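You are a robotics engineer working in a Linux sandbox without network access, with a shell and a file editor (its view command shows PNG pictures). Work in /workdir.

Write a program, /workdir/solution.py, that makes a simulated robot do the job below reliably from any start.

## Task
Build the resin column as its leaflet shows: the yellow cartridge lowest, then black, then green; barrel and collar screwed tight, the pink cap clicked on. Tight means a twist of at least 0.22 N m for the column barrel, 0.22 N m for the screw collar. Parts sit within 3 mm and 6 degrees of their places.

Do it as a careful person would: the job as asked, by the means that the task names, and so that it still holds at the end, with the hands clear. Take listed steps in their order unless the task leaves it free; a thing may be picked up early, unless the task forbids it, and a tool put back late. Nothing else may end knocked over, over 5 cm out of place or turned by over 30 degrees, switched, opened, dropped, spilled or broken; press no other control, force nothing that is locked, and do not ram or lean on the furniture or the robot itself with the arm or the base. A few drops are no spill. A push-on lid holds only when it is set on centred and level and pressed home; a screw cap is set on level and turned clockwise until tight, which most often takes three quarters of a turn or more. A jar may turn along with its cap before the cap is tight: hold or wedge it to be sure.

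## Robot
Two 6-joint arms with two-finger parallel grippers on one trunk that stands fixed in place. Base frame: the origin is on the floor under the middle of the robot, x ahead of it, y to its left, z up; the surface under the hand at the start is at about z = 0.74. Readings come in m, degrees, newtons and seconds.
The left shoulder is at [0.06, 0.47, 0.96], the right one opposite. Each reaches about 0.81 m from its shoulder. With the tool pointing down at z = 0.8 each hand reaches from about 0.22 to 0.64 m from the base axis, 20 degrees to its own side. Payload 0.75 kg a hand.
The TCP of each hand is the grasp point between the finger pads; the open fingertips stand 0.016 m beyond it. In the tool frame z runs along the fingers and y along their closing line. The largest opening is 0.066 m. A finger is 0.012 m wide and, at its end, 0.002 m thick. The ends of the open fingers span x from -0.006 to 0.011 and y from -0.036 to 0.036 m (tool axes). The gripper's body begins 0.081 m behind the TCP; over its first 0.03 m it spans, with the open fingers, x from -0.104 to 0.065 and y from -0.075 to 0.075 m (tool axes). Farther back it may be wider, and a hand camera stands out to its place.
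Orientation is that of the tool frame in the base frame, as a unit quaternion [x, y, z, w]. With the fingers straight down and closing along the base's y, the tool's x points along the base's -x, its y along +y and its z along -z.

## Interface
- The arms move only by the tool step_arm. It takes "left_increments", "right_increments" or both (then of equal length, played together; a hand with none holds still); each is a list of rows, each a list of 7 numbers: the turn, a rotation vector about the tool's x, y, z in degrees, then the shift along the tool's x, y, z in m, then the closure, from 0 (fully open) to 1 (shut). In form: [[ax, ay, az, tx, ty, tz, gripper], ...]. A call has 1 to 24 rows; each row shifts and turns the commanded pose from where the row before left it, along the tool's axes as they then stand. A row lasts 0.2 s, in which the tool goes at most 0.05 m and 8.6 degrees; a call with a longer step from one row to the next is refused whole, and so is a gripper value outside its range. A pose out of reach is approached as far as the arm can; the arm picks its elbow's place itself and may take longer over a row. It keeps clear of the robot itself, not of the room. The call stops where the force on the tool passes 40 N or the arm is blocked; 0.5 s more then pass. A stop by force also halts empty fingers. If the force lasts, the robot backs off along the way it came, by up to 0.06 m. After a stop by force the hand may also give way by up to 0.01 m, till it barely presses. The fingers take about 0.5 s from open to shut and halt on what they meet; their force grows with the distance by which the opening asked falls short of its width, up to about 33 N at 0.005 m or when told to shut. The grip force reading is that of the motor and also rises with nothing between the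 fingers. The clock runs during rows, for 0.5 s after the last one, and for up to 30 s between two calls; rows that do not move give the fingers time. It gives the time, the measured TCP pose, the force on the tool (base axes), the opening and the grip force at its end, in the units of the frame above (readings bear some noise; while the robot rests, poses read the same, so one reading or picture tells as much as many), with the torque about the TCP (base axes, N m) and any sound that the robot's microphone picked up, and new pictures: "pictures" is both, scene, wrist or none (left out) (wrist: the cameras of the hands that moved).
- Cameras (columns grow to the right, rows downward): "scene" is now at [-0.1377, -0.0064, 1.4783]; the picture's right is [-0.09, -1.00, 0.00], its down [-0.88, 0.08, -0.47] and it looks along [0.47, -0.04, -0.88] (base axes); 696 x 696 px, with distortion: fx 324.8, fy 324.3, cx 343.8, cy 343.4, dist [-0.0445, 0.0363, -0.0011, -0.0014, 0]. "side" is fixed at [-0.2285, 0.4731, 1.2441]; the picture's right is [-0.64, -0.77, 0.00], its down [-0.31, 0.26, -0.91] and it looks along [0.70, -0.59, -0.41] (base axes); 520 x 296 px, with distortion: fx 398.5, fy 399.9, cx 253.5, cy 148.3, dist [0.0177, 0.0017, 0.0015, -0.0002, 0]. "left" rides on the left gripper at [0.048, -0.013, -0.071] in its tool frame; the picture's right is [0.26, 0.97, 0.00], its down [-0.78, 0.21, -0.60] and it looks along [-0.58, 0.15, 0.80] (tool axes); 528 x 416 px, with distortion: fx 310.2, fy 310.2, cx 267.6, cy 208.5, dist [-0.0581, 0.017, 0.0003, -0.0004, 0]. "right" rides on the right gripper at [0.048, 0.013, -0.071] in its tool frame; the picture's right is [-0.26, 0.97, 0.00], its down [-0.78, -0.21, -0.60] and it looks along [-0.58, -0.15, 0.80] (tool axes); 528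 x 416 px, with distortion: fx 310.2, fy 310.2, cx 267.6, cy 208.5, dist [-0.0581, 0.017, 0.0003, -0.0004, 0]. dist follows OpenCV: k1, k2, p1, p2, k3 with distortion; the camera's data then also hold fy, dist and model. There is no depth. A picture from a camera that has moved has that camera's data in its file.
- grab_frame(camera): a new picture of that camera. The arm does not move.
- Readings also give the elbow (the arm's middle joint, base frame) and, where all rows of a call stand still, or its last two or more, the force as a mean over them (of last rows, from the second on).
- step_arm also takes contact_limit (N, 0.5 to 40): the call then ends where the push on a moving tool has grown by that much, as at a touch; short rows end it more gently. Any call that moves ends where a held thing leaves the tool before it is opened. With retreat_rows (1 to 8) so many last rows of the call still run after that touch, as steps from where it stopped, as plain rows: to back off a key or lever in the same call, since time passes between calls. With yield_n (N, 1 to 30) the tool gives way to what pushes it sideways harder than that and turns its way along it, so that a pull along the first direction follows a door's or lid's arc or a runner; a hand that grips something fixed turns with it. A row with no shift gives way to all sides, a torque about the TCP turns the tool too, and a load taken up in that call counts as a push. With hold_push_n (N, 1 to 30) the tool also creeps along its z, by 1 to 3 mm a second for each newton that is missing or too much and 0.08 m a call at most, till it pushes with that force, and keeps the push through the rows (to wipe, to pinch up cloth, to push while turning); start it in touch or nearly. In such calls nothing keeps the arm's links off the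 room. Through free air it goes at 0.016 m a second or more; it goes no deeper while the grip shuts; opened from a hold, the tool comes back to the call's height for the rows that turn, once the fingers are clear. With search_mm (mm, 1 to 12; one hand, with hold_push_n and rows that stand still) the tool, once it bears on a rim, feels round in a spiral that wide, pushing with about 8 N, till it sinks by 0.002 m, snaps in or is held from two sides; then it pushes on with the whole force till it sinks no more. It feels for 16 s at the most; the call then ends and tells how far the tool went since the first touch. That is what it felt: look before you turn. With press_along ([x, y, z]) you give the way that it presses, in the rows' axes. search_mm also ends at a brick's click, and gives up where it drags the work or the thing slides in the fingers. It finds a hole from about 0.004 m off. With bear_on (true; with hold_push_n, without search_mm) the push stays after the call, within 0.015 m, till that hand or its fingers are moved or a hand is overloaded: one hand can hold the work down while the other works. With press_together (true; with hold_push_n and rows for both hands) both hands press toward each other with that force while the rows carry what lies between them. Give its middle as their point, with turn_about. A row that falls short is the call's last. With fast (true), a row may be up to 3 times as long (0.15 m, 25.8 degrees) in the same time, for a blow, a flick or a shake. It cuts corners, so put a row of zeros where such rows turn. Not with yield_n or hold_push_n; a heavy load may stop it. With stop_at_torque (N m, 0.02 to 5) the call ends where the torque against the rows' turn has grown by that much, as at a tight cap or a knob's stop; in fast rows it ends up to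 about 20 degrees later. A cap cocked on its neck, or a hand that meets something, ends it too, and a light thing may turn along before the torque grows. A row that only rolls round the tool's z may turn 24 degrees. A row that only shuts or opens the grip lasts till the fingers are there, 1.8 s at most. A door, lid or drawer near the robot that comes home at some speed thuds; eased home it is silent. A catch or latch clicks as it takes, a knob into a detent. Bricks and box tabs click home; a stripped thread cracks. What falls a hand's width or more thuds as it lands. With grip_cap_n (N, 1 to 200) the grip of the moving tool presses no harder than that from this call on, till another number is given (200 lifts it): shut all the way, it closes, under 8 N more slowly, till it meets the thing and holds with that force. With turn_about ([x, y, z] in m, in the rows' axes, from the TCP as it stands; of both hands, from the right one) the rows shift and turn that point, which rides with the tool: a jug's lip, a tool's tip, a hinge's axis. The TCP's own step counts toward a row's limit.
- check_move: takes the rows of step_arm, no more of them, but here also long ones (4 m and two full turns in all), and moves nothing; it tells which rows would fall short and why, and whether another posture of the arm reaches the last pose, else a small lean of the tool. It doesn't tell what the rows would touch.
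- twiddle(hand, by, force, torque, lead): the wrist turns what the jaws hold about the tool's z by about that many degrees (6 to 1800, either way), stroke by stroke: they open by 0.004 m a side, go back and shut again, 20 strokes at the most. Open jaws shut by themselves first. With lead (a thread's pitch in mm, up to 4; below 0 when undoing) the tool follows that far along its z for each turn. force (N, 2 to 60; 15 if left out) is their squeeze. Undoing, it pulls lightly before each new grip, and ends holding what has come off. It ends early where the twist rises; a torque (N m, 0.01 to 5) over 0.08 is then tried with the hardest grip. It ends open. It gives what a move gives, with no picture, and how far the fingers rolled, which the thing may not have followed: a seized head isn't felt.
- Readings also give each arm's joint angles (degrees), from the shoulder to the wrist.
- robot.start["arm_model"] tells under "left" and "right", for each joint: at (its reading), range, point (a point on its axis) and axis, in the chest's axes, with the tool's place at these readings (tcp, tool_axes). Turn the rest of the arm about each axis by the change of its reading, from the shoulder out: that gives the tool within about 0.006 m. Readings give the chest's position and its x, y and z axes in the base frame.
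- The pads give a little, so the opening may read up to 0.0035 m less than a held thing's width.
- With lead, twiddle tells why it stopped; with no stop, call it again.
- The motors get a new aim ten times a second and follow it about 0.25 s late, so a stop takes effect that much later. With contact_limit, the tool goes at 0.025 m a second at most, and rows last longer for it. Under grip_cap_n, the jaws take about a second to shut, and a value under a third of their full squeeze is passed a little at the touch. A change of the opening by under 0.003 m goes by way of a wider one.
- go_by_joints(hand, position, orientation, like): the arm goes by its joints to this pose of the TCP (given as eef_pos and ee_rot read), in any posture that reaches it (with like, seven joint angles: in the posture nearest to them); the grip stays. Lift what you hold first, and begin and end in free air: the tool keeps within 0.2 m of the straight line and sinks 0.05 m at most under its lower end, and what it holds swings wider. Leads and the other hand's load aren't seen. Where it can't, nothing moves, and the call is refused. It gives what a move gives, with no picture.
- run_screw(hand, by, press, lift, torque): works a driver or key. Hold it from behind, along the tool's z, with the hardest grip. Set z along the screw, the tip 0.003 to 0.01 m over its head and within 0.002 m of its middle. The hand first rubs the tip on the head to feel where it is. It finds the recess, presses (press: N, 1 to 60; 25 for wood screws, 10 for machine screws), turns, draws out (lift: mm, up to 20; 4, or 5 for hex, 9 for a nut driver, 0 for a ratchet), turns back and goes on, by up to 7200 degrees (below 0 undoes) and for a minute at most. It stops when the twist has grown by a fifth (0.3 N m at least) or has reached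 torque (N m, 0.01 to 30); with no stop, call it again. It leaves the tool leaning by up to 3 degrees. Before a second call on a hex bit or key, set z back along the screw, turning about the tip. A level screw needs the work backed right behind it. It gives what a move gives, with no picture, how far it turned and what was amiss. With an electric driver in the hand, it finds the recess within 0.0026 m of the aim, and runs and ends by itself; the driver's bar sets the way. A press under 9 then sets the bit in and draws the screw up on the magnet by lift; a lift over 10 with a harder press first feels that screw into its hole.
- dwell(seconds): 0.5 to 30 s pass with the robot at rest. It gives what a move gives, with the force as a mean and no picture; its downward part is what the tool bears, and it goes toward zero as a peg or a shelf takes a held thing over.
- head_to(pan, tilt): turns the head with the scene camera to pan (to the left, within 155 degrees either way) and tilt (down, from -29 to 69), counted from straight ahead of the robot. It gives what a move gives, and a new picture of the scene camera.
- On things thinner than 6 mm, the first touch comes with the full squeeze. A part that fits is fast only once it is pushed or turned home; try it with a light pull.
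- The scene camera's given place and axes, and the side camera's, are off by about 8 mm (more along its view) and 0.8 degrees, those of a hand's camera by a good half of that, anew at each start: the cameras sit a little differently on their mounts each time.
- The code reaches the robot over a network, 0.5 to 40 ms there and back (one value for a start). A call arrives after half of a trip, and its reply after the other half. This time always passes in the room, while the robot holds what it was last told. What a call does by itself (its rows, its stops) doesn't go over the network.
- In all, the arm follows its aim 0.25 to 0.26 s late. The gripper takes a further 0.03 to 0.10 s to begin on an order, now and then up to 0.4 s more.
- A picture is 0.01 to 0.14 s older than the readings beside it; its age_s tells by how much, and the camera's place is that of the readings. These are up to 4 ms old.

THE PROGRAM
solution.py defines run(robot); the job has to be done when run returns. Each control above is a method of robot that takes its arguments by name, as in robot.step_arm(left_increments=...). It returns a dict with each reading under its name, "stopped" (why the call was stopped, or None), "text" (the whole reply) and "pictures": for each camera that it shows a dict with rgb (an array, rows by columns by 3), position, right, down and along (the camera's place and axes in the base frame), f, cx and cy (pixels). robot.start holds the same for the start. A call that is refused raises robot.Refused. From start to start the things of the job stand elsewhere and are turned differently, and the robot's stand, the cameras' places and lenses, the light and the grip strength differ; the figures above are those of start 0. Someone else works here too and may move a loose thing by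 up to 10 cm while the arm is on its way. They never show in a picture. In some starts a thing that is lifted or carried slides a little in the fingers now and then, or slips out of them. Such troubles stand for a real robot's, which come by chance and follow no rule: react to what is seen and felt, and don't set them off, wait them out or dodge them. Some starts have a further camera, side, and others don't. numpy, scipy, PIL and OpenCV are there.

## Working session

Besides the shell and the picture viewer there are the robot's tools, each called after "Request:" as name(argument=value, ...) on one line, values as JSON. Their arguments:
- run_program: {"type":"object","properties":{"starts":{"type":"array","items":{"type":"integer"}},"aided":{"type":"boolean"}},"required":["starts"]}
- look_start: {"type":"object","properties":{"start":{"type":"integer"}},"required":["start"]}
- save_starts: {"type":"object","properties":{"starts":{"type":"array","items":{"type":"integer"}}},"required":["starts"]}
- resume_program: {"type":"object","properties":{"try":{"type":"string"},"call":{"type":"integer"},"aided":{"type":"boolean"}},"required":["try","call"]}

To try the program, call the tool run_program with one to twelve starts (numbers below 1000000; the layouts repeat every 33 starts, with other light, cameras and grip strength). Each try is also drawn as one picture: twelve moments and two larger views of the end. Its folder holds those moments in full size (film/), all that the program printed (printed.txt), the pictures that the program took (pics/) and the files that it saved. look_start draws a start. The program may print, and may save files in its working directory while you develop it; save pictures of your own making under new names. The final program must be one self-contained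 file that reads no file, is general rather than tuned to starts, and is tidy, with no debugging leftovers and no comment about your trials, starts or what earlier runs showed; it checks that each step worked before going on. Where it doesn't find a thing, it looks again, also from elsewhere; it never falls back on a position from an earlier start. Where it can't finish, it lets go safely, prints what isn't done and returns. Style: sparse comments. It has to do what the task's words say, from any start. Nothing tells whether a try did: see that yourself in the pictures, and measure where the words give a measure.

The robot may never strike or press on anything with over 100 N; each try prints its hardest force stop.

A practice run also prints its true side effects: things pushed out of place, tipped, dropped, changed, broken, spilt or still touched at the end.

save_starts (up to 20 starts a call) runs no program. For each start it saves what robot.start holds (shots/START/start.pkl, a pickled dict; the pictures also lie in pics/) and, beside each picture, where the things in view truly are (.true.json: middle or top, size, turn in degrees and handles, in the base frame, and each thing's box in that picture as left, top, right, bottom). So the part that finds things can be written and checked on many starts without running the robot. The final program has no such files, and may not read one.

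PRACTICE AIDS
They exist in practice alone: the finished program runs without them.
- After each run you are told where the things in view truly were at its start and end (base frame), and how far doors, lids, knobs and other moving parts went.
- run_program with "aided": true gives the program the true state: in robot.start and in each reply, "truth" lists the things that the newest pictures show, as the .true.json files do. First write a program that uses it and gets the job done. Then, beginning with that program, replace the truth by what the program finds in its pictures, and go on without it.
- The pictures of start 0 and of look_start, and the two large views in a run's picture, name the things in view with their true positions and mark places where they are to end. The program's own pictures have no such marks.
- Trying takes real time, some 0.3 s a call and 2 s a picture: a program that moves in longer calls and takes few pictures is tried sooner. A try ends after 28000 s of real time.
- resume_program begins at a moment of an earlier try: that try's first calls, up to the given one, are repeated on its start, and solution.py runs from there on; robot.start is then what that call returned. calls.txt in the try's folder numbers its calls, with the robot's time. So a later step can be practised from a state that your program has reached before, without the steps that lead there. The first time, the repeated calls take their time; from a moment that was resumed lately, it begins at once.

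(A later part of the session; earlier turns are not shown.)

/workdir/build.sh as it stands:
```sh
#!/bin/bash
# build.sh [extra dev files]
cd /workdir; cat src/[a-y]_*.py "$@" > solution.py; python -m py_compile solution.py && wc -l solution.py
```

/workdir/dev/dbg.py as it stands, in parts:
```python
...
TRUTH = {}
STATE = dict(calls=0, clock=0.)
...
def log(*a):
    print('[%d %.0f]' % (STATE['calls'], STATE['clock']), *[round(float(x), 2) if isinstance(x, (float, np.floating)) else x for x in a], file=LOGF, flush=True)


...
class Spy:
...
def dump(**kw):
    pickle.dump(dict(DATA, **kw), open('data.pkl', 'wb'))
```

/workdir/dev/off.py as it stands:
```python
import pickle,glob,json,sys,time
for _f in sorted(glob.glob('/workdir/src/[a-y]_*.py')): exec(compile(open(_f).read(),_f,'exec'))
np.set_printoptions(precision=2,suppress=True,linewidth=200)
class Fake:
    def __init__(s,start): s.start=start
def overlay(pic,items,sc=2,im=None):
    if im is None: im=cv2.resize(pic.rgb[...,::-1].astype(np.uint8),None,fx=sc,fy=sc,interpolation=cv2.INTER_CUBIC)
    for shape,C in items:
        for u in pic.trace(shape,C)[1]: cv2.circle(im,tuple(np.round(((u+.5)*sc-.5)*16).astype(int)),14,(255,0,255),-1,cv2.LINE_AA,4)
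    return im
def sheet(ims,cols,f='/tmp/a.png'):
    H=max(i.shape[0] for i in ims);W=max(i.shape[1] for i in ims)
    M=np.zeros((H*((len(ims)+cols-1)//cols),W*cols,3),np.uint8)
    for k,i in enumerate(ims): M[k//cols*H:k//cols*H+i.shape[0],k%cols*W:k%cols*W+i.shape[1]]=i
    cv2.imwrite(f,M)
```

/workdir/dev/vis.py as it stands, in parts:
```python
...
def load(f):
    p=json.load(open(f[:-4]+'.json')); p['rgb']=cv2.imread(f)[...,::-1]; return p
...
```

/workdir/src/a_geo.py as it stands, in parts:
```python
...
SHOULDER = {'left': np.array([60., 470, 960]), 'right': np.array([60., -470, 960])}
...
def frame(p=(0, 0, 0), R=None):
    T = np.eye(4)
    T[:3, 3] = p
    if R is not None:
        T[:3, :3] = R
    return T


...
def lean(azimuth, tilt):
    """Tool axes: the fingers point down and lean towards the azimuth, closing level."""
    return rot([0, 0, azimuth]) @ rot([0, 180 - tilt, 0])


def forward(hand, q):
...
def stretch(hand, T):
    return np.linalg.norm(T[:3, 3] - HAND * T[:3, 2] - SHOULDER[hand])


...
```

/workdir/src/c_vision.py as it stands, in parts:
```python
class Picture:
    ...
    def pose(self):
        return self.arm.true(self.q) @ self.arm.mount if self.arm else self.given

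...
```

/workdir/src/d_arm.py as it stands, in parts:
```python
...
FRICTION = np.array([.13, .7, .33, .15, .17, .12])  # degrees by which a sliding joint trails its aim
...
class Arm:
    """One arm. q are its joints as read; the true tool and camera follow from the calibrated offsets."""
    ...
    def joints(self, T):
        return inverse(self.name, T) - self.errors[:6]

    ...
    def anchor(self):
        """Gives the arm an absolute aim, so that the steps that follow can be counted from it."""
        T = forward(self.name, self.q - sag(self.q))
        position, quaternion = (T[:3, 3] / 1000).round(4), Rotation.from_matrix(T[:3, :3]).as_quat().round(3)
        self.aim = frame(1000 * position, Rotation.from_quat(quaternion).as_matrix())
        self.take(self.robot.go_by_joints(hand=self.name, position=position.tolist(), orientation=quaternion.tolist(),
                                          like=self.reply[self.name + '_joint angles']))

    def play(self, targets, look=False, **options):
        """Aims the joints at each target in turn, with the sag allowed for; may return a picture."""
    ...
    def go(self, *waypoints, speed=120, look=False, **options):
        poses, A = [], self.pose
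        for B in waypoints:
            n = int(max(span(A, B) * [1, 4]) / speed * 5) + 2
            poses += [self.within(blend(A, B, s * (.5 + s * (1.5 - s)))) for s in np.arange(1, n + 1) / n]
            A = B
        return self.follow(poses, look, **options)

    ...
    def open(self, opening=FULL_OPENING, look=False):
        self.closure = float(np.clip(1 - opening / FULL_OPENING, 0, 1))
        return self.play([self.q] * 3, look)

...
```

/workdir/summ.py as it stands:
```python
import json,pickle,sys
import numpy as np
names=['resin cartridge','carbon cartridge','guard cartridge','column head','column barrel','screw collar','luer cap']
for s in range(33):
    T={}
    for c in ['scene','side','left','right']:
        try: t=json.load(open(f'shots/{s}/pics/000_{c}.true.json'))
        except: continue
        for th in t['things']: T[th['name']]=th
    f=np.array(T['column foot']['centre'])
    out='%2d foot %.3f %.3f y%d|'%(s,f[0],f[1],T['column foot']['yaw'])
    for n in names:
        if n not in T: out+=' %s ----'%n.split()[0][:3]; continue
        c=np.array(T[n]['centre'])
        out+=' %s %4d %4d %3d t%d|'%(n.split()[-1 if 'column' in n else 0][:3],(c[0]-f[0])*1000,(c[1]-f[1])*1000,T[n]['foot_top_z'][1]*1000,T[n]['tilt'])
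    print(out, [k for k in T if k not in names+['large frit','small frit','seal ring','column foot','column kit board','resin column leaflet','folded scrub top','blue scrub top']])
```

View /workdir/start0/pics/000_scene.png

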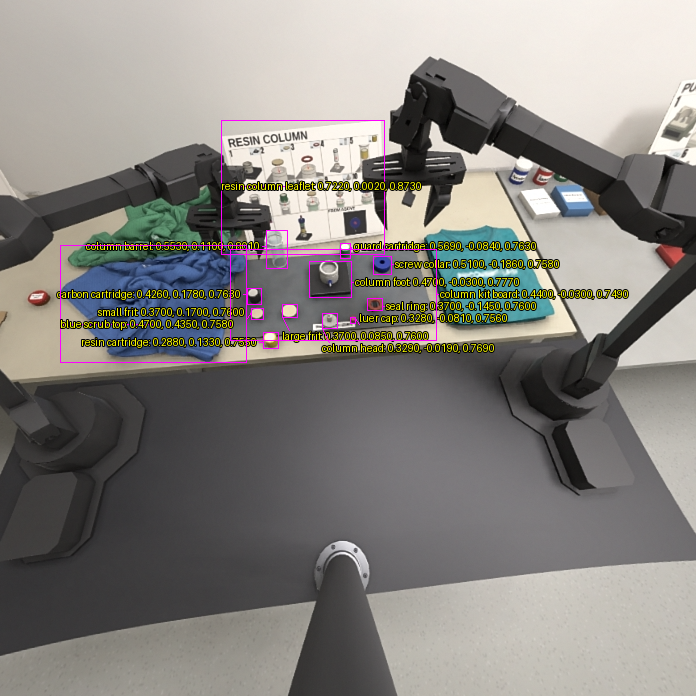

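```bash
cd /workdir; cat runs/014_start9/log.txt | cut -c1-260; ls runs/014_start9 runs/014_start9/pics | head -80; cat dev/dyn.py
```

```text
[5 9] fingers True [-0.65  0.02  8.08  0.    0.27  0.14]
[6 11] fingers True [-0.68  0.13  7.99  0.07  0.3   0.14]
[8 17] calib 0 True [-10.19  -3.18  -2.16  -1.3    3.24  -0.32] [-0.15 -0.24 -0.32  3.18 -0.96 -0.23 -0.7   0.09  8.    0.05  0.31  0.14]
[9 19] calib 0 True [ 0.48  1.35  0.42  0.08 -0.15  0.04] [-0.36 -0.31 -0.51  3.21 -0.62 -2.33 -0.7   0.09  8.    0.05  0.31  0.14]
[10 22] calib 0 True [ 0.5   0.04 -0.22 -0.03 -0.13 -0.12] [-0.35 -0.14 -0.46  3.19 -0.81 -2.34 -0.78  0.16  8.01  0.1   0.37  0.16]
[11 27] calib 0 True [ 2.49 -0.73  0.81 -0.34 -0.45 -0.06] [-0.37 -0.74  1.09  3.6  -1.43 -2.67 -0.19  0.14  7.91  0.03 -0.07  0.06]
[12 30] calib 0 True [-0.74 -0.13 -0.09 -0.06  0.12 -0.03] [-0.36 -0.82  0.91  3.56 -1.26 -2.63 -0.17  0.2   7.8   0.17 -0.04  0.09]
[14 37] calib 0 True [ 0.15  0.18  0.04  0.03 -0.08  0.01] [-0.37 -0.87  0.99  3.55 -1.27 -2.74 -0.22  0.22  7.77  0.2  -0.01  0.09]
[15 42] calib 0 True [-0.69  0.16 -0.45 -0.08  0.06 -0.06] [-0.35 -0.31  0.26  3.5  -1.06 -2.5  -0.28  0.17  7.88  0.16  0.02  0.09]
[15 42] foot [478.59 127.56 749.64]
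[15 42] plan large frit (np.float64(50.49862762608984), 30, 60, 0)
[17 48] seen large frit [377.15 241.34 759.12] [ 0.08  0.12 -1.53] 0.78 T[370, 235, 761] t0 z[759, 763] @17
[18 50] seen large frit [377.09 242.12 758.45] [-0.06  0.78 -0.67] 0.74 T[370, 235, 761] t0 z[759, 763] @18
[29 92] at part [-0.74 -0.13  0.13] False [ 0.23 -0.04 -0.27 -0.34  0.49  0.33]
[30 93] shut 38.2 10.2 [ 1.01  0.69 -0.35 -0.53  0.52  0.22]
[31 95] in hand [ 0.7   0.26  0.71  0.59 -0.65  0.  ] 0.43 38.2 T[369, 236, 784] t2 z[781, 787] @31
[32 99] in hand [ 0.32  0.22  0.04 -0.08  0.63  0.  ] 0.49 38.2 T[470, 120, 824] t2 z[821, 826] @32
[32 99] target [ 0.58  0.12  0.36 -0.02  0.   -0.01] 0.8
[33 101] in hand [ 0.41 -0.29 -0.04  0.53  0.92 -0.  ] 0.6 38.2 T[469, 120, 814] t2 z[811, 816] @33
[33 101] target [ 0.45  0.11  0.5  -0.02  0.02  0.14] 0.71
[34 102] hover [ 0.95 -0.29 59.31 -0.02  0.17]
[42 130] crept False [-0.03 -0.94 59.85  0.34  0.43]
[43 132] lower 56 [ 0.51 -0.78 58.08  0.12  0.17] [-2.0, 1.6, 1.4]
[44 133] released T[470, 120, 797] t0 z[795, 799] @44
[46 136] after T[470, 120, 797] t0 z[795, 799] @46 T[470, 120, 778] t0 z[748, 807] @46
[46 136] plan seal ring (np.float64(46.176523106076196), 30, -15, 0)
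[47 140] seen seal ring [380.14  10.98 758.85] [ 0.01 -0.26 -0.79] 0.59 T[370, 5, 760] t0 z[758, 761] @47
[48 142] seen seal ring [380.19  10.68 758.95] [ 0.06 -0.3   0.1 ] 0.57 T[370, 5, 760] t0 z[758, 761] @48
[59 183] at part [-0.77  0.45 -0.96] False [-0.33 -0.2  -0.33 -0.06  0.56 -0.75]
[60 184] shut 38.0 10.5 [-0.5  -0.55 -0.11  0.11  0.53 -1.02]
[61 186] in hand [ 0.96 -0.34 -0.14  0.41  0.95  0.  ] 0.2 38.0 T[371, 4, 783] t6 z[779, 787] @61
[62 189] in hand [ 0.59  0.25 -0.32 -0.13  0.81  0.  ] 0.26 38.0 T[472, 118, 823] t7 z[819, 827] @62
[62 189] target [-0.68  0.71  0.28  0.01  0.    0.02] 0.86
[63 191] in hand [ 0.43  0.21 -0.22 -0.13  0.25  0.  ] 0.32 38.0 T[471, 120, 816] t7 z[812, 820] @63
[63 191] target [-0.67  0.65  0.27 -0.01  0.01 -0.04] 0.62
[64 193] hover [ 0.18 -0.24 60.33  0.04  0.04]
[72 219] crept False [ 0.21 -1.57 59.79  0.39  0.2 ]
[73 221] lower 56 [ 0.   -1.34 56.9  -0.04 -0.14] [0.5, -0.8, 3.0]
[74 222] released T[470, 119, 800] t0 z[799, 802] @74
[76 225] after T[470, 119, 800] t0 z[799, 802] @76 T[470, 120, 778] t0 z[748, 807] @76
[76 225] plan column barrel (np.float64(22.448523030541562), 30, 15, -45)
[77 228] seen column barrel [469.7  248.09 749.77] [-1.28 -0.38 -0.87] 0.6 T[464, 241, 802] t0 z[749, 855] @77
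[78 230] seen column barrel [470.33 248.25 749.43] [ 0.62  0.16 -0.34] 0.51 T[464, 241, 802] t0 z[749, 855] @78
[86 255] at part [-0.14 -0.72 -0.13] True [-0.11 -0.27 -0.19  0.39  0.4  -1.3 ]
[87 256] shut 38.8 21.8 [-0.17 -0.7  -0.15  0.5   0.42 -1.33]
[88 258] in hand [ 0.27  1.24  0.59  0.38 -0.46 -0.  ] 0.32 38.8 T[463, 240, 825] t1 z[772, 878] @88
[89 261] in hand [-0.93  0.74  0.02  0.1   0.26  0.  ] 0.41 38.8 T[469, 119, 872] t1 z[819, 926] @89
[89 261] target [ 0.11 -0.34  0.   -0.    0.    0.08] 0.64
[90 263] in hand [-0.69 -0.43 -0.18 -0.31  0.34  0.  ] 0.42 38.8 T[471, 119, 863] t1 z[810, 917] @90
[90 263] target [ 0.17 -0.31  0.01 -0.    0.01  0.13] 0.75
[91 265] hover [-0.1  -0.33 59.    0.01  0.07]
[99 296] crept False [-0.43  0.1  59.89  0.56  0.49]
[100 298] lower 56 [-1.49 -0.48 57.28  0.22 -0.01] [-4.2, 3.4, 3.2]
[101 300] lower 54 [-1.25  0.27 56.87  0.13  0.05] [-5.2, 4.2, 4.2]
[102 302] lower 51 [-0.11  0.16 56.92 -0.34  0.05] [-7.5, 4.9, 6.5]
[103 307] stroke [  0.09   1.66  -0.51   0.35  -0.02 -60.18] [-0.06, -0.24, 0.06] [-2.3, 1.1, -2.5] 38.8 T[471, 120, 858] t0 z[805, 911] @103 -63.0 T[471, 120, 777] t0 z[748, 807] @103 -91.0
[108 322] stroke [  0.15   1.85  -0.52   0.52   0.11 -60.34] [-0.06, -0.35, 0.13] [-5.0, 2.8, -3.5] 39.1 T[471, 120, 858] t0 z[805, 911] @108 -124.0 T[471, 120, 778] t0 z[748, 807] @108 -91.0
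[120 373] stroke [  0.31   1.42  -0.78   0.32  -0.08 -60.21] [-0.06, -0.31, 0.12] [-3.0, 1.0, -1.5] 39.4 T[471, 120, 857] t0 z[804, 910] @120 176.0 T[471, 120, 777] t0 z[748, 806] @120 -91.0
[125 387] stroke [  0.31   1.38  -0.7    0.26  -0.03 -60.32] [0.27, 0.09, -0.06] [1.3, 0.2, 2.1] 38.5 T[471, 120, 857] t0 z[804, 910] @125 116.0 T[471, 120, 777] t0 z[748, 807] @125 -91.0
[131 406] stroke [  0.1    1.35  -0.5    0.3    0.02 -60.31] [0.21, 0.1, -0.08] [0.9, 1.7, 1.7] 38.6 T[471, 120, 857] t0 z[804, 910] @131 56.0 T[471, 120, 777] t0 z[748, 807] @131 -91.0
[139 434] stroke [ -0.1    0.95  -0.55   0.2   -0.14 -60.58] [-0.08, -0.27, 0.12] [-2.8, 1.7, -2.4] 39.1 T[471, 120, 856] t0 z[803, 909] @139 -5.0 T[471, 120, 777] t0 z[748, 807] @139 -91.0
[146 459] stroke [  0.21   1.99  -0.26   0.45   0.08 -60.23] [0.19, -0.17, 0.06] [-4.1, 3.5, -1.7] 38.3 T[471, 120, 856] t0 z[803, 909] @146 -65.0 T[471, 120, 778] t0 z[748, 807] @146 -91.0
[154 488] stroke [ -0.11   1.72  -0.22   0.4    0.05 -60.46] [0.0, -0.16, 0.0] [-6.0, 2.7, -0.8] 38.6 T[471, 120, 856] t0 z[803, 909] @154 -128.0 T[471, 120, 778] t0 z[749, 807] @154 -91.0
[165 531]    REPLY stopped in row 5 (left hand): the held thing left the tool; the commanded pose is now the measured one stopped in row 5 (left hand): the held thing left the tool; the commanded pose is now the measured one
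[166 535] stroke [  6.84  -3.37  11.06   0.    -1.51 -59.95] [0.06, 0.03, -0.1] [1.3, -0.2, -0.2] 0.0 T[471, 120, 856] t0 z[803, 909] @166 -128.0 T[471, 120, 778] t0 z[749, 807] @166 -91.0
[168 537] released T[471, 120, 856] t0 z[803, 909] @168
[170 540] after T[471, 120, 856] t0 z[803, 909] @170 T[471, 120, 778] t0 z[749, 807] @170
runs/014_start9:
calls.txt
data.pkl
film
film.png
log.txt
pics
printed.txt
solution.py

runs/014_start9/pics:
000_left.json
000_left.png
000_right.json
000_right.png
000_scene.json
000_scene.png
000_side.json
000_side.png
006_left.json
006_left.png
007_left.json
007_left.png
010_left.json
010_left.png
012_left.json
012_left.png
013_left.json
013_left.png
015_left.json
015_left.png
016_left.json
016_left.png
020_left.json
020_left.png
021_left.json
021_left.png
025_left.json
025_left.png
026_left.json
026_left.png
046_left.json
046_left.png
047_left.json
047_left.png
049_left.json
049_left.png
063_left.json
063_left.png
064_left.json
064_left.png
065_left.json
065_left.png
067_left.json
067_left.png
069_left.json
069_left.png
086_left.json
086_left.png
087_left.json
087_left.png
088_left.json
088_left.png
101_left.json
101_left.png
102_left.json
102_left.png
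103_left.json
103_left.png
105_left.json
105_left.png
107_left.json
107_left.png
119_left.json
119_left.png
120_left.json
120_left.png
121_left.json
121_left.png
133_left.json
import pickle,numpy as np,sys
from scipy.optimize import least_squares
exec(open('/workdir/src/a_geo.py').read())
np.set_printoptions(precision=3,suppress=True,linewidth=200)
def feats(q):
    T=forward('left',q); R1=rot([0,0,q[0]]); R3=R1@rot([0,q[1]+q[2]-90,0]); R4=R3@rot([q[3],0,0])
    tq=np.cross(T[:3,2],[0,0,-1.]); tx=np.cross(T[:3,0],[0,0,-1.])
    a=np.sin(np.radians(q[1])); b=np.cos(np.radians(q[1]+q[2]-90))
    return [[1],[a,b,tq@R1[:,1]],[b,tq@R1[:,1]],[tq@R3[:,0]],[tq@R4[:,1]],[tx@T[:3,2]]]
for run in sys.argv[1:]:
    L=pickle.load(open(f'runs/{run}/log.pkl','rb'))[1:-3]
    dt=0.05; t=np.arange(L[0]['clock'],L[-1]['clock']+.01,dt); kt=[t[0]];ka=[L[0]['aims'][-1]]
    for p,l in zip(L,L[1:]):
        if l['kind']=='dwell': continue
        n=len(l['aims']); t0=p['clock']+.02; d=(l['clock']-.5-t0)/n
        kt+=list(t0+d*np.arange(n+1)); ka+=[ka[-1]]+list(l['aims'])
    ka=np.array(ka); A=np.stack([np.interp(t-.1,kt,ka[:,j]) for j in range(6)],1)
    tm=np.array([l['clock'] for l in L]); Q=np.array([l['q'] for l in L]); FE=[feats(a) for a in A[::4]]
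    for j in range(6):
        Fj=np.repeat(np.array([f[j] for f in FE]),4,0)[:len(t)]
        def sim(x):
            f,tau,T=np.abs(x[:3]); u=A[:,j]+Fj@x[3:]; q=Q[0,j]; o=[]; k=1-np.exp(-dt/T)
            for v in u:
                e=v-q; c=max(-f,min(f,e)); q+=c*dt/tau+(e-c)*k; o.append(q)
            return np.interp(tm,t,o)-Q[:,j]
        x0=np.r_[[.2,.78,.5,.2,.28,.25][j],7,.15,np.zeros(Fj.shape[1])]
        r=least_squares(lambda x:np.r_[sim(x)[1:],0.01*(x-x0)],x0,loss='soft_l1',f_scale=.05)
        print(run,j,r.x,'rms %.3f med %.3f'%(np.sqrt(np.mean(r.fun**2)),np.median(abs(r.fun))))
```

```bash
cd /workdir; cat > dev/e9.py <<'EOF'


def jq(arm):
    j = arm.reply[arm.name + '_joint angles']
    return np.array([-j[0], j[1] + 11.227, j[3] - 11.227, -j[4], j[5], -j[6]])


def run(robot):
    robot = Spy(robot); arms = [Arm(robot, n) for n in SHOULDER]
    mode = int(round(TRUTH['column foot']['centre'][1] * 1000 + 30) // 50)
    for a in arms[::-1]:
        a.anchor(); side = np.sign(SHOULDER[a.name][1])
        a.go(frame([330, side * 400, 1030], lean(-15 * side, 10)), speed=200)
    rng = np.random.default_rng(mode); rec = []
    arm = arms[0]
    for k in range(7):
        while True:
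            T = frame([rng.uniform(380, 540), rng.uniform(0, 200), rng.uniform(920, 980)], lean(-42 + rng.uniform(-50, 50), rng.uniform(10, 50)))
            if stretch('left', T) < 590 and arm.joints(T)[4] > 20: break
        g = arm.joints(T)
        def note(kind, aim):
            e = arm.pose[:3, 3] - T[:3, 3]
            rec.append((k, kind, STATE['clock'], g, aim, arm.q.copy(), jq(arm)))
            log(k, kind, e, arm.q - g)
        arm.go(T, speed=150); note('go', g)
        d = np.array([.5, 1, .6, .7, .7, .7])
        for s in (1, -1):
            bias = np.zeros(6); d = np.array([.5 * s, 1, .6 * s, .7 * s, .7 * s, .7 * s])
            for it in range(4):
                lead = np.sign(d) * FRICTION
                arm.play([g - d - lead] * 2 + [g + lead + bias] * 3 + [g]); note('kick%d' % s, g + lead + bias)
                if it: bias = bias + (g - arm.q)
        amp = np.array([.25, .85, .42, .3, .35, .25])
        for it in range(2):
            arm.play([g + amp * a * (-1) ** (i + it) for i, a in enumerate(np.linspace(3, .8, 10))] + [g]); note('dither', g)
        for it in range(2):
            arm.play([g] * 15); note('hold', g)
        for it in range(3):
            q = arm.q.copy()
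            arm.play([g + [0, .85 + .2 * it, 0, 0, 0, 0]] * 3); note('dip', g)
    dump(rec=rec)
EOF
./build.sh dev/dbg.py dev/e9.py; python summ.py | head -14 | cut -c1-100
```

```text
743 solution.py
 0 foot 0.470 -0.030 y-90| res -182  163 770 t0| car  -43  208 778 t0| gua   98  -54 778 t0| hea -14
 1 foot 0.470 0.020 y-90| res -104  -16 779 t0| car -151  179 779 t0| gua -180 -158 780 t19| hea  -2
 2 foot 0.470 0.170 y-90| res -124  -45 778 t0| car -195 -108 770 t0| gua -100   13 778 t0| hea   67
 3 foot 0.520 0.120 y-90| res -148   42 778 t0| car   75  137 779 t0| gua -137 -230 778 t0| hea   58
 4 foot 0.470 -0.030 y-90| res -178 -109 780 t21| car -197   83 778 t90| gua   76  -94 778 t0| hea  
 5 foot 0.470 0.120 y-90| res -195 -181 770 t0| car -187  -19 770 t0| gua   41  102 779 t0| hea  -32
 6 foot 0.520 0.020 y-90| res -202   19 770 t0| car -195   90 770 t0| gua   71  -84 778 t0| hea -129
 7 foot 0.470 0.070 y-90| res  -76 -172 778 t0| car -182   78 770 t0| gua -184    0 770 t0| hea -183
 8 foot 0.470 0.070 y-90| res -181  -76 779 t18| car   57   91 779 t0| gua  -79 -186 778 t0| hea    
 9 foot 0.470 0.120 y-90| res -156  -66 778 t0| car -155  186 779 t0| gua  -36  185 779 t0| hea   62
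10 foot 0.470 0.120 y-90| res  -32 -123 778 t0| car -138  -54 778 t0| gua   94 -103 778 t0| hea  -29
11 foot 0.520 0.020 y-90| res -153  -60 778 t0| car   65  114 779 t0| gua -153 -208 778 t0| hea   40
12 foot 0.470 0.120 y-90| res   44 -193 778 t0| car   89    3 778 t0| gua   37   88 779 t0| hea -179
13 foot 0.470 0.070 y-90| res -106   39 778 t0| car  -32 -170 778 t0| gua   40 -106 778 t0| hea -126
```

Request:
run_program(starts=[2,9], aided=true)

```text
start 2: the program ran to its end; ended at 249 s after 116 calls; force stops 0; side effects: none; picture: runs/015_start2/film.png
truly, at the start (base frame, m): large frit middle [0.37, 0.285, 0.76], turned -90.0 degrees; seal ring middle [0.37, 0.055, 0.76], turned -90.0 degrees; resin cartridge middle [0.346, 0.125, 0.763], turned -118.0 degrees; carbon cartridge middle [0.274, 0.062, 0.755], turned 121.0 degrees; guard cartridge middle [0.369, 0.184, 0.763], turned -137.0 degrees; small frit middle [0.37, 0.37, 0.761], turned -90.0 degrees; column head middle [0.537, 0.268, 0.769], turned -116.0 degrees; column barrel middle [0.545, 0.341, 0.802], turned 127.0 degrees; screw collar middle [0.53, -0.009, 0.758], turned 152.0 degrees; luer cap middle [0.46, -0.005, 0.756], turned -56.0 degrees; column foot middle [0.47, 0.17, 0.777], turned -90.0 degrees; column kit board middle [0.44, 0.17, 0.749], turned -90.0 degrees; folded scrub top middle [0.459, -0.274, 0.769], turned -89.0 degrees; folded scrub top middle [0.476, -0.269, 0.749], turned -91.0 degrees; blue scrub top middle [0.47, 0.635, 0.758]; resin column leaflet middle [0.736, 0.144, 0.873], turned -87.0 degrees
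truly, at the end (base frame, m): large frit middle [0.37, 0.285, 0.76], turned -90.0 degrees; seal ring middle [0.37, 0.055, 0.76], turned -90.0 degrees; resin cartridge middle [0.346, 0.125, 0.763], turned -118.0 degrees; carbon cartridge middle [0.274, 0.062, 0.755], turned 121.0 degrees; guard cartridge middle [0.369, 0.184, 0.763], turned -137.0 degrees; small frit middle [0.37, 0.37, 0.761], turned -90.0 degrees; column head middle [0.537, 0.268, 0.769], turned -116.0 degrees; column barrel middle [0.545, 0.341, 0.802], turned 127.0 degrees; screw collar middle [0.53, -0.009, 0.758], turned 152.0 degrees; luer cap middle [0.46, -0.005, 0.756], turned -56.0 degrees; column foot middle [0.47, 0.17, 0.777], turned -90.0 degrees; column kit board middle [0.44, 0.17, 0.749], turned -90.0 degrees; resin column leaflet middle [0.736, 0.144, 0.873], turned -87.0 degrees; folded scrub top middle [0.459, -0.274, 0.769], turned -89.0 degrees; folded scrub top middle [0.476, -0.269, 0.749], turned -91.0 degrees

start 9: the program ran to its end; ended at 245 s after 116 calls; force stops 0; side effects: none; picture: runs/015_start9/film.png
truly, at the start (base frame, m): large frit middle [0.37, 0.235, 0.761], turned -90.0 degrees; seal ring middle [0.37, 0.005, 0.76], turned -90.0 degrees; resin cartridge middle [0.313, 0.054, 0.763], turned -154.0 degrees; carbon cartridge middle [0.314, 0.306, 0.764], turned 164.0 degrees; guard cartridge middle [0.433, 0.305, 0.764], turned -166.0 degrees; small frit middle [0.37, 0.32, 0.761], turned -90.0 degrees; column head middle [0.532, 0.253, 0.77], turned -100.0 degrees; column barrel middle [0.464, 0.241, 0.802], turned 27.0 degrees; screw collar middle [0.324, -0.096, 0.758], turned -57.0 degrees; luer cap middle [0.463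, -0.077, 0.756], turned -26.0 degrees; column foot middle [0.47, 0.12, 0.778], turned -90.0 degrees; column kit board middle [0.44, 0.12, 0.75], turned -90.0 degrees; blue scrub top middle [0.47, 0.585, 0.758]; folded scrub top middle [0.459, -0.324, 0.769], turned -89.0 degrees; folded scrub top middle [0.476, -0.319, 0.749], turned -91.0 degrees; resin column leaflet middle [0.733, 0.081, 0.873], turned -90.0 degrees
truly, at the end (base frame, m): large frit middle [0.37, 0.235, 0.761], turned -90.0 degrees; seal ring middle [0.37, 0.005, 0.76], turned -90.0 degrees; resin cartridge middle [0.313, 0.054, 0.763], turned -154.0 degrees; carbon cartridge middle [0.314, 0.306, 0.764], turned 164.0 degrees; guard cartridge middle [0.433, 0.305, 0.764], turned -166.0 degrees; small frit middle [0.37, 0.32, 0.761], turned -90.0 degrees; column head middle [0.532, 0.253, 0.77], turned -100.0 degrees; column barrel middle [0.464, 0.241, 0.802], turned 27.0 degrees; screw collar middle [0.324, -0.096, 0.758], turned -57.0 degrees; luer cap middle [0.463, -0.077, 0.756], turned -26.0 degrees; column foot middle [0.47, 0.12, 0.778], turned -90.0 degrees; column kit board middle [0.44, 0.12, 0.75], turned -90.0 degrees; folded scrub top middle [0.459, -0.324, 0.769], turned -89.0 degrees; folded scrub top middle [0.476, -0.319, 0.749], turned -91.0 degrees; resin column leaflet middle [0.733, 0.081, 0.873], turned -90.0 degrees
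```

```bash
cd /workdir; head -52 runs/015_start9/log.txt; cat > /tmp/a.py <<'EOF'
exec(open('/workdir/dev/off.py').read())
for r in ('015_start2','015_start9'):
    R=pickle.load(open(f'runs/{r}/data.pkl','rb'))['rec']
    E=np.array([forward('left',x[5])[:3,3]-forward('left',x[3])[:3,3] for x in R]).reshape(7,-1,3)
    print(r); print(np.hypot(E[...,0],E[...,1]).T)
EOF
python /tmp/a.py
```

```text
[5 11] 0 go [-0.1  -0.36  1.82] [-0.09 -0.05 -0.25  0.17  0.23  0.09]
[6 12] 0 kick1 [-0.9  -1.46 -0.98] [-0.19  0.25 -0.25  0.07  0.13 -0.15]
[7 14] 0 kick1 [-1.8   1.14  2.42] [-0.09 -0.53  0.42  0.02  0.08 -0.03]
[8 16] 0 kick1 [-0.8   1.44  1.02] [ 0.05 -0.35  0.38 -0.07  0.02  0.01]
[9 18] 0 kick1 [ 0.1  -0.56 -3.18] [ 0.    0.53 -0.34 -0.1   0.27  0.09]
[10 19] 0 kick-1 [-0.9  -0.26 -0.38] [-0.06 -0.15  0.33 -0.08 -0.29 -0.01]
[11 21] 0 kick-1 [-1.2  -0.06 -1.08] [-0.01 -0.19  0.52 -0.25 -0.42  0.07]
[12 23] 0 kick-1 [ 1.3   0.24 -1.18] [ 0.11  0.06  0.15  0.05 -0.35  0.13]
[13 24] 0 kick-1 [ 0.8  -0.76  2.52] [-0.01 -0.03 -0.38  0.07  0.12 -0.16]
[14 28] 0 dither [-1.5  -1.96  0.22] [-0.24 -0.05  0.08 -0.03 -0.28 -0.41]
[15 32] 0 dither [-0.8  -0.26  3.02] [-0.1  -0.16 -0.3   0.04  0.43 -0.24]
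[16 35] 0 hold [-0.7  -0.56  3.82] [-0.14 -0.18 -0.41  0.1   0.47 -0.17]
[17 38] 0 hold [-0.6  -0.86  4.12] [-0.15 -0.12 -0.57  0.1   0.57 -0.17]
[18 40] 0 dip [-0.2  -1.96  0.72] [-0.16  0.16 -0.37  0.04  0.02 -0.32]
[19 41] 0 dip [-0.4  -1.96 -0.58] [-0.17  0.16 -0.13  0.05 -0.22 -0.36]
[20 42] 0 dip [-1.3  -0.96 -5.08] [-0.21  0.65 -0.2   0.09  0.27 -0.32]
[21 44] 1 go [ 0.4  -0.51  1.12] [ 0.03  0.12 -0.43 -0.13  0.36 -0.09]
[22 46] 1 kick1 [ 0.4  -0.01  1.02] [ 0.02  0.02 -0.24  0.01  0.23  0.18]
[23 47] 1 kick1 [1.2  0.59 1.42] [ 0.15  0.1  -0.46 -0.08  0.46  0.14]
[24 49] 1 kick1 [-1.6   0.59  1.92] [-0.14 -0.44  0.39  0.18  0.01 -0.4 ]
[25 51] 1 kick1 [ 0.3   0.99 -0.88] [ 0.14  0.17 -0.18 -0.15  0.34  0.35]
[26 53] 1 kick-1 [-2.1  -1.01  1.02] [-0.26 -0.29  0.31  0.09 -0.12 -0.28]
[27 54] 1 kick-1 [-0.1   0.99  1.12] [ 0.05 -0.2   0.11  0.04  0.1  -0.04]
[28 56] 1 kick-1 [-1.2  -1.41 -0.78] [-0.21  0.16 -0.13  0.02  0.12 -0.3 ]
[29 58] 1 kick-1 [1.3  0.29 0.82] [ 0.11  0.13 -0.38  0.03  0.27 -0.08]
[30 61] 1 dither [1.5  0.29 0.22] [ 0.17  0.03 -0.06 -0.09 -0.18 -0.02]
[31 65] 1 dither [-2.8  -0.21 -0.58] [-0.26 -0.05  0.13  0.07  0.39 -0.36]
[32 68] 1 hold [-2.7  -0.41  0.12] [-0.26 -0.14  0.18  0.05  0.27 -0.36]
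[33 72] 1 hold [-2.3  -0.51  0.92] [-0.24 -0.11 -0.03  0.04  0.45 -0.3 ]
[34 73] 1 dip [-2.4  -0.51 -0.08] [-0.24 -0.08  0.11  0.05  0.28 -0.34]
[35 74] 1 dip [-2.3  -0.61 -1.78] [-0.25  0.15  0.03  0.07  0.3  -0.38]
[36 75] 1 dip [-2.3  -0.51 -3.78] [-0.22  0.29  0.17 -0.    0.11 -0.35]
[37 77] 2 go [ 0.   -2.75 -1.64] [-0.17  0.42 -0.23  0.   -0.32 -0.19]
[38 79] 2 kick1 [ 0.3  -1.75  1.56] [-0.06 -0.   -0.17 -0.11 -0.24 -0.08]
[39 81] 2 kick1 [ 1.   -0.35  1.76] [ 0.12  0.01 -0.42 -0.7   0.35  0.64]
[40 82] 2 kick1 [-1.3   0.05  0.36] [-0.07 -0.2   0.23 -0.14 -0.08  0.42]
[41 84] 2 kick1 [ 0.6   0.25 -0.74] [ 0.02  0.2  -0.28 -0.03  0.41 -0.02]
[42 86] 2 kick-1 [1.   0.55 0.86] [ 0.21 -0.05 -0.09 -0.54 -0.01  0.63]
[43 88] 2 kick-1 [ 0.2  -0.95 -0.14] [-0.04  0.17 -0.28 -0.2   0.18  0.16]
[44 89] 2 kick-1 [-1.6  -1.45  2.16] [-0.26 -0.24 -0.02  0.07  0.12 -0.11]
[45 91] 2 kick-1 [ 0.8   2.75 -0.74] [ 0.27 -0.05  0.03 -0.31  0.4   0.17]
[46 95] 2 dither [-0.4  -0.55 -1.04] [-0.08  0.12 -0.    0.07 -0.04 -0.52]
[47 98] 2 dither [-0.1   0.15  3.36] [-0.08 -0.35 -0.08  0.31  0.29 -0.45]
[48 102] 2 hold [-0.3   0.25  3.16] [-0.09 -0.37 -0.01  0.36  0.24 -0.51]
[49 105] 2 hold [-0.5   0.25  3.16] [-0.11 -0.39  0.02  0.39  0.24 -0.56]
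[50 106] 2 dip [ 0.2  -0.35  0.96] [-0.13 -0.05 -0.01  0.81 -0.03 -1.2 ]
[51 108] 2 dip [ 0.5  -0.25 -0.64] [-0.12  0.13  0.05  1.04 -0.18 -1.3 ]
[52 109] 2 dip [-1.1  -1.15 -2.74] [-0.04  0.26  0.07 -0.69 -0.24  0.54]
[53 111] 3 go [-2.1  -0.74  3.59] [-0.17 -0.79  0.86 -0.02 -0.42 -0.26]
[54 112] 3 kick1 [-0.4  -1.34  1.59] [-0.13  0.47 -1.21  0.01  0.86  0.02]
[55 114] 3 kick1 [0.8  1.36 1.49] [ 0.2   0.11 -0.53 -0.23  0.54  0.22]
[56 116] 3 kick1 [-0.8  -0.24 -6.71] [-0.07  0.14  0.93  0.03 -0.69 -0.16]
015_start2
[[1.66 1.13 2.   0.29 0.27 0.79 0.87]
 [2.55 1.81 1.29 2.68 1.09 2.74 2.15]
 [1.95 1.81 2.09 1.94 0.72 1.14 1.3 ]
 [1.7  1.07 0.18 0.4  1.64 1.69 1.13]
 [1.17 2.24 1.37 1.77 1.23 1.57 2.17]
 [0.33 1.1  0.72 1.26 0.8  0.92 1.49]
 [1.58 0.7  0.42 1.19 1.   0.79 1.87]
 [2.19 0.72 1.28 1.14 1.49 1.83 1.16]
 [2.08 1.1  1.16 1.2  1.66 1.39 0.64]
 [0.44 2.82 0.57 1.22 2.34 0.64 1.65]
 [1.93 1.13 0.55 0.8  0.76 1.74 1.5 ]
 [1.65 1.02 0.81 0.52 0.67 1.13 1.17]
 [1.51 0.49 1.12 0.4  0.53 0.54 1.08]
 [0.49 1.22 1.61 1.66 0.34 0.31 0.73]
 [0.37 1.22 2.2  1.34 0.27 0.23 0.59]
 [0.42 0.93 1.47 0.9  0.24 0.05 0.91]]
015_start9
[[0.38 0.65 2.75 2.23 0.79 2.24 0.89]
 [1.72 0.4  1.77 1.4  1.72 1.41 2.56]
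 [2.13 1.34 1.06 1.58 1.36 1.79 2.35]
 [1.65 1.71 1.3  0.84 2.69 1.16 1.55]
 [0.57 1.03 0.65 1.38 1.15 1.91 0.78]
 [0.94 2.33 1.15 2.27 1.29 0.66 1.81]
 [1.21 0.99 0.97 2.25 1.28 1.02 0.99]
 [1.32 1.85 2.16 1.17 1.56 1.19 0.5 ]
 [1.1  1.33 2.87 0.55 1.81 1.49 1.24]
 [2.47 1.53 0.68 2.85 3.16 0.77 0.81]
 [0.85 2.81 0.18 2.59 3.21 3.24 1.01]
 [0.9  2.73 0.39 2.23 2.91 3.26 1.07]
 [1.05 2.36 0.56 2.19 2.75 3.39 0.93]
 [1.97 2.45 0.4  1.75 2.88 3.56 1.21]
 [2.   2.38 0.56 1.5  2.69 3.48 1.52]
 [1.62 2.36 1.59 0.52 2.79 3.68 1.44]]
```

```bash
cd /workdir; cat > /tmp/a.py <<'EOF'
exec(open('/workdir/dev/off.py').read())
R=pickle.load(open(f'runs/015_start9/data.pkl','rb'))['rec']
for x in R[:64]:
    if x[1]=='go': print('g',x[3],stretch('left',forward('left',x[3])))
    print('%-7s'%x[1],x[6]-x[3],x[4]-x[3], x[5]-x[6])
EOF
python /tmp/a.py; head -30 runs/015_start9/calls.txt | cut -c1-200
```

```text
g [-53.4   39.69  56.69   4.86  70.69 -20.71] 533.2607197190763
go      [-0.1  -0.06 -0.32  0.14  0.21  0.21] [0. 0. 0. 0. 0. 0.] [ 0.    0.01  0.07  0.02  0.01 -0.12]
kick1   [-0.2   0.24 -0.22  0.04  0.11  0.01] [0.13 0.7  0.33 0.15 0.17 0.12] [ 0.    0.02 -0.03  0.02  0.02 -0.16]
kick1   [-0.1  -0.56  0.48  0.04  0.11  0.01] [0.13 0.7  0.33 0.15 0.17 0.12] [ 0.01  0.03 -0.06 -0.03 -0.03 -0.04]
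kick1   [ 0.1  -0.36  0.38 -0.16  0.01  0.11] [ 0.22  1.23 -0.09  0.13  0.09  0.15] [-0.06  0.01 -0.01  0.09  0.01 -0.1 ]
kick1   [ 0.    0.54 -0.42 -0.06  0.41  0.01] [ 0.17  1.59 -0.47  0.2   0.07  0.14] [-0.   -0.    0.07 -0.04 -0.14  0.08]
kick-1  [-0.1  -0.16  0.28 -0.06 -0.19  0.01] [-0.13  0.7  -0.33 -0.15 -0.17 -0.12] [ 0.03  0.02  0.04 -0.02 -0.1  -0.02]
kick-1  [ 0.   -0.16  0.48 -0.26 -0.39  0.11] [-0.13  0.7  -0.33 -0.15 -0.17 -0.12] [-0.02 -0.02  0.04  0.   -0.03 -0.04]
kick-1  [ 0.1   0.14  0.08  0.04 -0.19  0.31] [-0.12  0.89 -0.85  0.1   0.25 -0.19] [ 0.01 -0.07  0.07  0.01 -0.16 -0.18]
kick-1  [ 0.   -0.06 -0.32  0.04  0.11 -0.19] [-0.23  0.83 -1.    0.05  0.6  -0.32] [-0.01  0.03 -0.06  0.03  0.01  0.03]
dither  [-0.3  -0.06  0.08 -0.06 -0.19 -0.39] [0. 0. 0. 0. 0. 0.] [ 0.06  0.01 -0.    0.03 -0.09 -0.02]
dither  [-0.1  -0.16 -0.32  0.04  0.51 -0.19] [0. 0. 0. 0. 0. 0.] [-0.01  0.    0.01 -0.   -0.08 -0.05]
hold    [-0.1  -0.16 -0.52  0.04  0.61 -0.09] [0. 0. 0. 0. 0. 0.] [-0.04 -0.02  0.11  0.06 -0.14 -0.08]
hold    [-0.1  -0.16 -0.62  0.04  0.61 -0.09] [0. 0. 0. 0. 0. 0.] [-0.05  0.04  0.05  0.06 -0.04 -0.08]
dip     [-0.2   0.24 -0.52  0.04  0.21 -0.29] [0. 0. 0. 0. 0. 0.] [ 0.04 -0.08  0.15 -0.01 -0.19 -0.03]
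dip     [-0.2   0.24 -0.32  0.04 -0.09 -0.29] [0. 0. 0. 0. 0. 0.] [ 0.02 -0.07  0.19  0.01 -0.13 -0.07]
dip     [-0.2   0.64 -0.32  0.04  0.41 -0.29] [0. 0. 0. 0. 0. 0.] [-0.01  0.01  0.12  0.04 -0.14 -0.03]
g [-46.35  41.46  61.32   7.46  64.48 -30.27] 521.2058115020812
go      [ 0.05  0.07 -0.35 -0.16  0.22 -0.03] [0. 0. 0. 0. 0. 0.] [-0.02  0.05 -0.08  0.03  0.14 -0.06]
kick1   [ 0.05  0.07 -0.35 -0.06  0.42  0.37] [0.13 0.7  0.33 0.15 0.17 0.12] [-0.03 -0.04  0.11  0.07 -0.19 -0.19]
kick1   [ 0.15  0.07 -0.45 -0.16  0.52  0.27] [0.13 0.7  0.33 0.15 0.17 0.12] [ 0.    0.03 -0.01  0.08 -0.06 -0.13]
kick1   [-0.05 -0.43  0.35  0.04  0.12 -0.33] [-0.02  0.6   0.79  0.23 -0.29 -0.02] [-0.09 -0.01  0.04  0.14 -0.1  -0.08]
kick1   [ 0.15  0.17 -0.15 -0.16  0.42  0.37] [ 0.12  1.05  0.4   0.05 -0.3   0.38] [-0.01  0.01 -0.03  0.01 -0.07 -0.03]
kick-1  [-0.25 -0.23  0.25  0.04 -0.08 -0.23] [-0.13  0.7  -0.33 -0.15 -0.17 -0.12] [-0.01 -0.06  0.06  0.05 -0.04 -0.05]
kick-1  [ 0.05 -0.13  0.05 -0.06  0.12  0.07] [-0.13  0.7  -0.33 -0.15 -0.17 -0.12] [ 0.   -0.06  0.06  0.1  -0.01 -0.12]
kick-1  [-0.15  0.07 -0.05 -0.06  0.12 -0.13] [-0.18  0.9  -0.44 -0.19 -0.27 -0.08] [-0.06  0.09 -0.08  0.09 -0.   -0.17]
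kick-1  [ 0.15  0.07 -0.35 -0.06  0.32  0.07] [ 0.03  0.74 -0.31 -0.21 -0.39  0.22] [-0.04  0.06 -0.03  0.09 -0.05 -0.15]
dither  [ 0.15  0.07 -0.05 -0.16 -0.18  0.07] [0. 0. 0. 0. 0. 0.] [ 0.02 -0.04 -0.02  0.07 -0.   -0.09]
dither  [-0.25 -0.03  0.15  0.04  0.42 -0.23] [0. 0. 0. 0. 0. 0.] [-0.01 -0.02 -0.02  0.03 -0.03 -0.13]
hold    [-0.25 -0.13  0.05 -0.06  0.42 -0.23] [0. 0. 0. 0. 0. 0.] [-0.01 -0.01  0.13  0.12 -0.14 -0.13]
hold    [-0.25 -0.13  0.05 -0.06  0.42 -0.23] [0. 0. 0. 0. 0. 0.] [ 0.01  0.02 -0.09  0.1   0.03 -0.08]
dip     [-0.25 -0.03  0.05 -0.06  0.32 -0.23] [0. 0. 0. 0. 0. 0.] [ 0.01 -0.04  0.05  0.11 -0.04 -0.11]
dip     [-0.25  0.17  0.05 -0.06  0.32 -0.23] [0. 0. 0. 0. 0. 0.] [-0.   -0.02 -0.02  0.13 -0.01 -0.15]
dip     [-0.25  0.37 -0.05 -0.06  0.32 -0.23] [0. 0. 0. 0. 0. 0.] [ 0.03 -0.08  0.21  0.06 -0.21 -0.12]
g [-47.04  26.61  89.83  19.96  26.24 -28.71] 429.0741855967916
go      [-0.16  0.42 -0.26 -0.06 -0.34 -0.09] [0. 0. 0. 0. 0. 0.] [-0.01  0.    0.03  0.07  0.01 -0.11]
kick1   [-0.06  0.02 -0.16 -0.06 -0.14 -0.09] [0.13 0.7  0.33 0.15 0.17 0.12] [-0.   -0.02 -0.   -0.05 -0.11  0.01]
kick1   [ 0.14  0.02 -0.36 -0.66  0.36  0.61] [0.13 0.7  0.33 0.15 0.17 0.12] [-0.02 -0.01 -0.06 -0.04 -0.02  0.03]
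kick1   [-0.06 -0.18  0.24 -0.26 -0.04  0.51] [ 0.01  0.69  0.75  0.85 -0.18 -0.52] [-0.01 -0.02 -0.    0.12 -0.04 -0.1 ]
kick1   [-0.06  0.22 -0.26  0.04  0.46 -0.09] [ 0.07  0.89  0.52  0.99 -0.1  -0.94] [ 0.08 -0.02 -0.02 -0.07 -0.05  0.07]
kick-1  [ 0.24  0.02 -0.16 -0.76  0.16  0.91] [-0.13  0.7  -0.33 -0.15 -0.17 -0.12] [-0.03 -0.07  0.07  0.22 -0.18 -0.28]
kick-1  [-0.06  0.12 -0.36 -0.16  0.36  0.21] [-0.13  0.7  -0.33 -0.15 -0.17 -0.12] [ 0.02  0.05  0.09 -0.04 -0.18 -0.06]
kick-1  [-0.26 -0.28 -0.06  0.04  0.16 -0.09] [-0.09  0.53 -0.05  0.05 -0.35 -0.28] [ 0.    0.04  0.04  0.03 -0.05 -0.02]
kick-1  [ 0.34  0.02 -0.06 -0.76  0.46  0.71] [ 0.17  0.77 -0.04 -0.02 -0.47 -0.17] [-0.07 -0.06  0.1   0.45 -0.06 -0.55]
dither  [-0.06  0.12 -0.06 -0.06  0.06 -0.29] [0. 0. 0. 0. 0. 0.] [-0.02  0.01  0.06  0.13 -0.1  -0.24]
dither  [-0.06 -0.28 -0.16  0.34  0.36 -0.49] [0. 0. 0. 0. 0. 0.] [-0.02 -0.07  0.08 -0.03 -0.08  0.04]
hold    [-0.16 -0.38 -0.16  0.34  0.36 -0.49] [0. 0. 0. 0. 0. 0.] [ 0.07  0.01  0.15  0.02 -0.12 -0.02]
hold    [-0.16 -0.38 -0.06  0.34  0.36 -0.49] [0. 0. 0. 0. 0. 0.] [ 0.05 -0.01  0.09  0.05 -0.13 -0.07]
dip     [-0.16 -0.08  0.04  0.74 -0.04 -0.99] [0. 0. 0. 0. 0. 0.] [ 0.03  0.03 -0.05  0.07  0.01 -0.22]
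dip     [-0.16  0.12  0.04  0.84 -0.14 -1.09] [0. 0. 0. 0. 0. 0.] [ 0.04  0.01  0.01  0.21 -0.04 -0.21]
dip     [-0.06  0.22  0.04 -0.56 -0.24  0.51] [0. 0. 0. 0. 0. 0.] [ 0.02  0.05  0.03 -0.13 -0.    0.03]
g [-43.57  58.01  27.72   7.99  74.06 -22.02] 588.2652675521539
go      [-0.13 -0.78  0.76 -0.09 -0.26 -0.18] [0. 0. 0. 0. 0. 0.] [-0.05 -0.01  0.11  0.08 -0.16 -0.08]
kick1   [-0.13  0.52 -1.24  0.01  0.94  0.12] [0.13 0.7  0.33 0.15 0.17 0.12] [-0.   -0.05  0.04  0.01 -0.08 -0.1 ]
kick1   [ 0.17  0.32 -0.94 -0.19  0.84  0.22] [0.13 0.7  0.33 0.15 0.17 0.12] [ 0.03 -0.21  0.41 -0.04 -0.3  -0.  ]
kick1   [-0.03  0.12  0.96  0.01 -0.66 -0.08] [-0.07  0.59  0.86  0.38 -0.37 -0.1 ] [-0.04  0.02 -0.02  0.03 -0.03 -0.08]
kick1   [-0.03 -0.48  0.16  0.01  0.34  0.02] [-0.01  0.45 -0.07  0.35  0.32  0.06] [-0.04 -0.12  0.25  0.04 -0.3  -0.02]
kick-1  [-0.13 -0.48  0.96  0.01 -0.66 -0.18] [-0.13  0.7  -0.33 -0.15 -0.17 -0.12] [-0.07 -0.03  0.14  0.02 -0.11 -0.06]
kick-1  [-0.13 -0.68  1.06 -0.19 -0.46 -0.08] [-0.13  0.7  -0.33 -0.15 -0.17 -0.12] [-0.02  0.03  0.03  0.13 -0.07 -0.07]
kick-1  [ 0.17 -0.08  0.16 -0.09 -0.06  0.02] [ 0.01  1.35 -1.42 -0.08  0.36  0.02] [-0.06 -0.13  0.31  0.07 -0.25 -0.14]
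kick-1  [-0.03  0.92 -0.14  0.01 -0.06  0.12] [-0.1   1.56 -1.89 -0.06  0.68  0.14] [-0.04  0.05 -0.04  0.07  0.11  0.02]
dither  [-0.13  0.92 -1.54 -0.09  0.64  0.02] [0. 0. 0. 0. 0. 0.] [ 0.01  0.14 -0.28  0.03  0.18 -0.1 ]
dither  [ 0.27 -0.18 -0.44 -0.19  0.34  0.32] [0. 0. 0. 0. 0. 0.] [ 0.01 -0.05  0.25  0.03 -0.17 -0.04]
hold    [ 0.27 -0.08 -0.54 -0.19  0.34  0.32] [0. 0. 0. 0. 0. 0.] [-0.03 -0.05  0.09  0.04 -0.01 -0.05]
hold    [ 0.27 -0.08 -0.64 -0.19  0.44  0.32] [0. 0. 0. 0. 0. 0.] [-0.03  0.1  -0.15  0.03  0.08 -0.03]
dip     [ 0.17  0.32 -0.64 -0.19  0.34  0.22] [0. 0. 0. 0. 0. 0.] [ 0.03 -0.14  0.37  0.04 -0.22 -0.06]
dip     [ 0.17  0.82 -0.64 -0.19  0.44  0.22] [0. 0. 0. 0. 0. 0.] [-0.01 -0.17  0.23  0.07 -0.24 -0.12]
dip     [ 0.07  0.82 -0.74 -0.19  0.44  0.12] [0. 0. 0. 0. 0. 0.] [-0.05 -0.13  0.32  0.12 -0.25 -0.17]
1 0.8 s go_by_joints
2 4.3 s step_arm
3 5.0 s go_by_joints
4 6.7 s step_arm
5 10.7 s step_arm
6 12.4 s step_arm
7 14.1 s step_arm
8 15.8 s step_arm
9 17.5 s step_arm
10 19.2 s step_arm
11 20.9 s step_arm
12 22.7 s step_arm
13 24.4 s step_arm
14 28.0 s step_arm
15 31.5 s step_arm
16 35.0 s step_arm
17 38.5 s step_arm
18 39.6 s step_arm
19 40.8 s step_arm
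20 41.9 s step_arm
21 43.8 s step_arm
22 45.5 s step_arm
23 47.2 s step_arm
24 48.9 s step_arm
25 50.9 s step_arm
26 52.6 s step_arm
27 54.3 s step_arm
28 56.0 s step_arm
29 57.7 s step_arm
30 61.2 s step_arm
```

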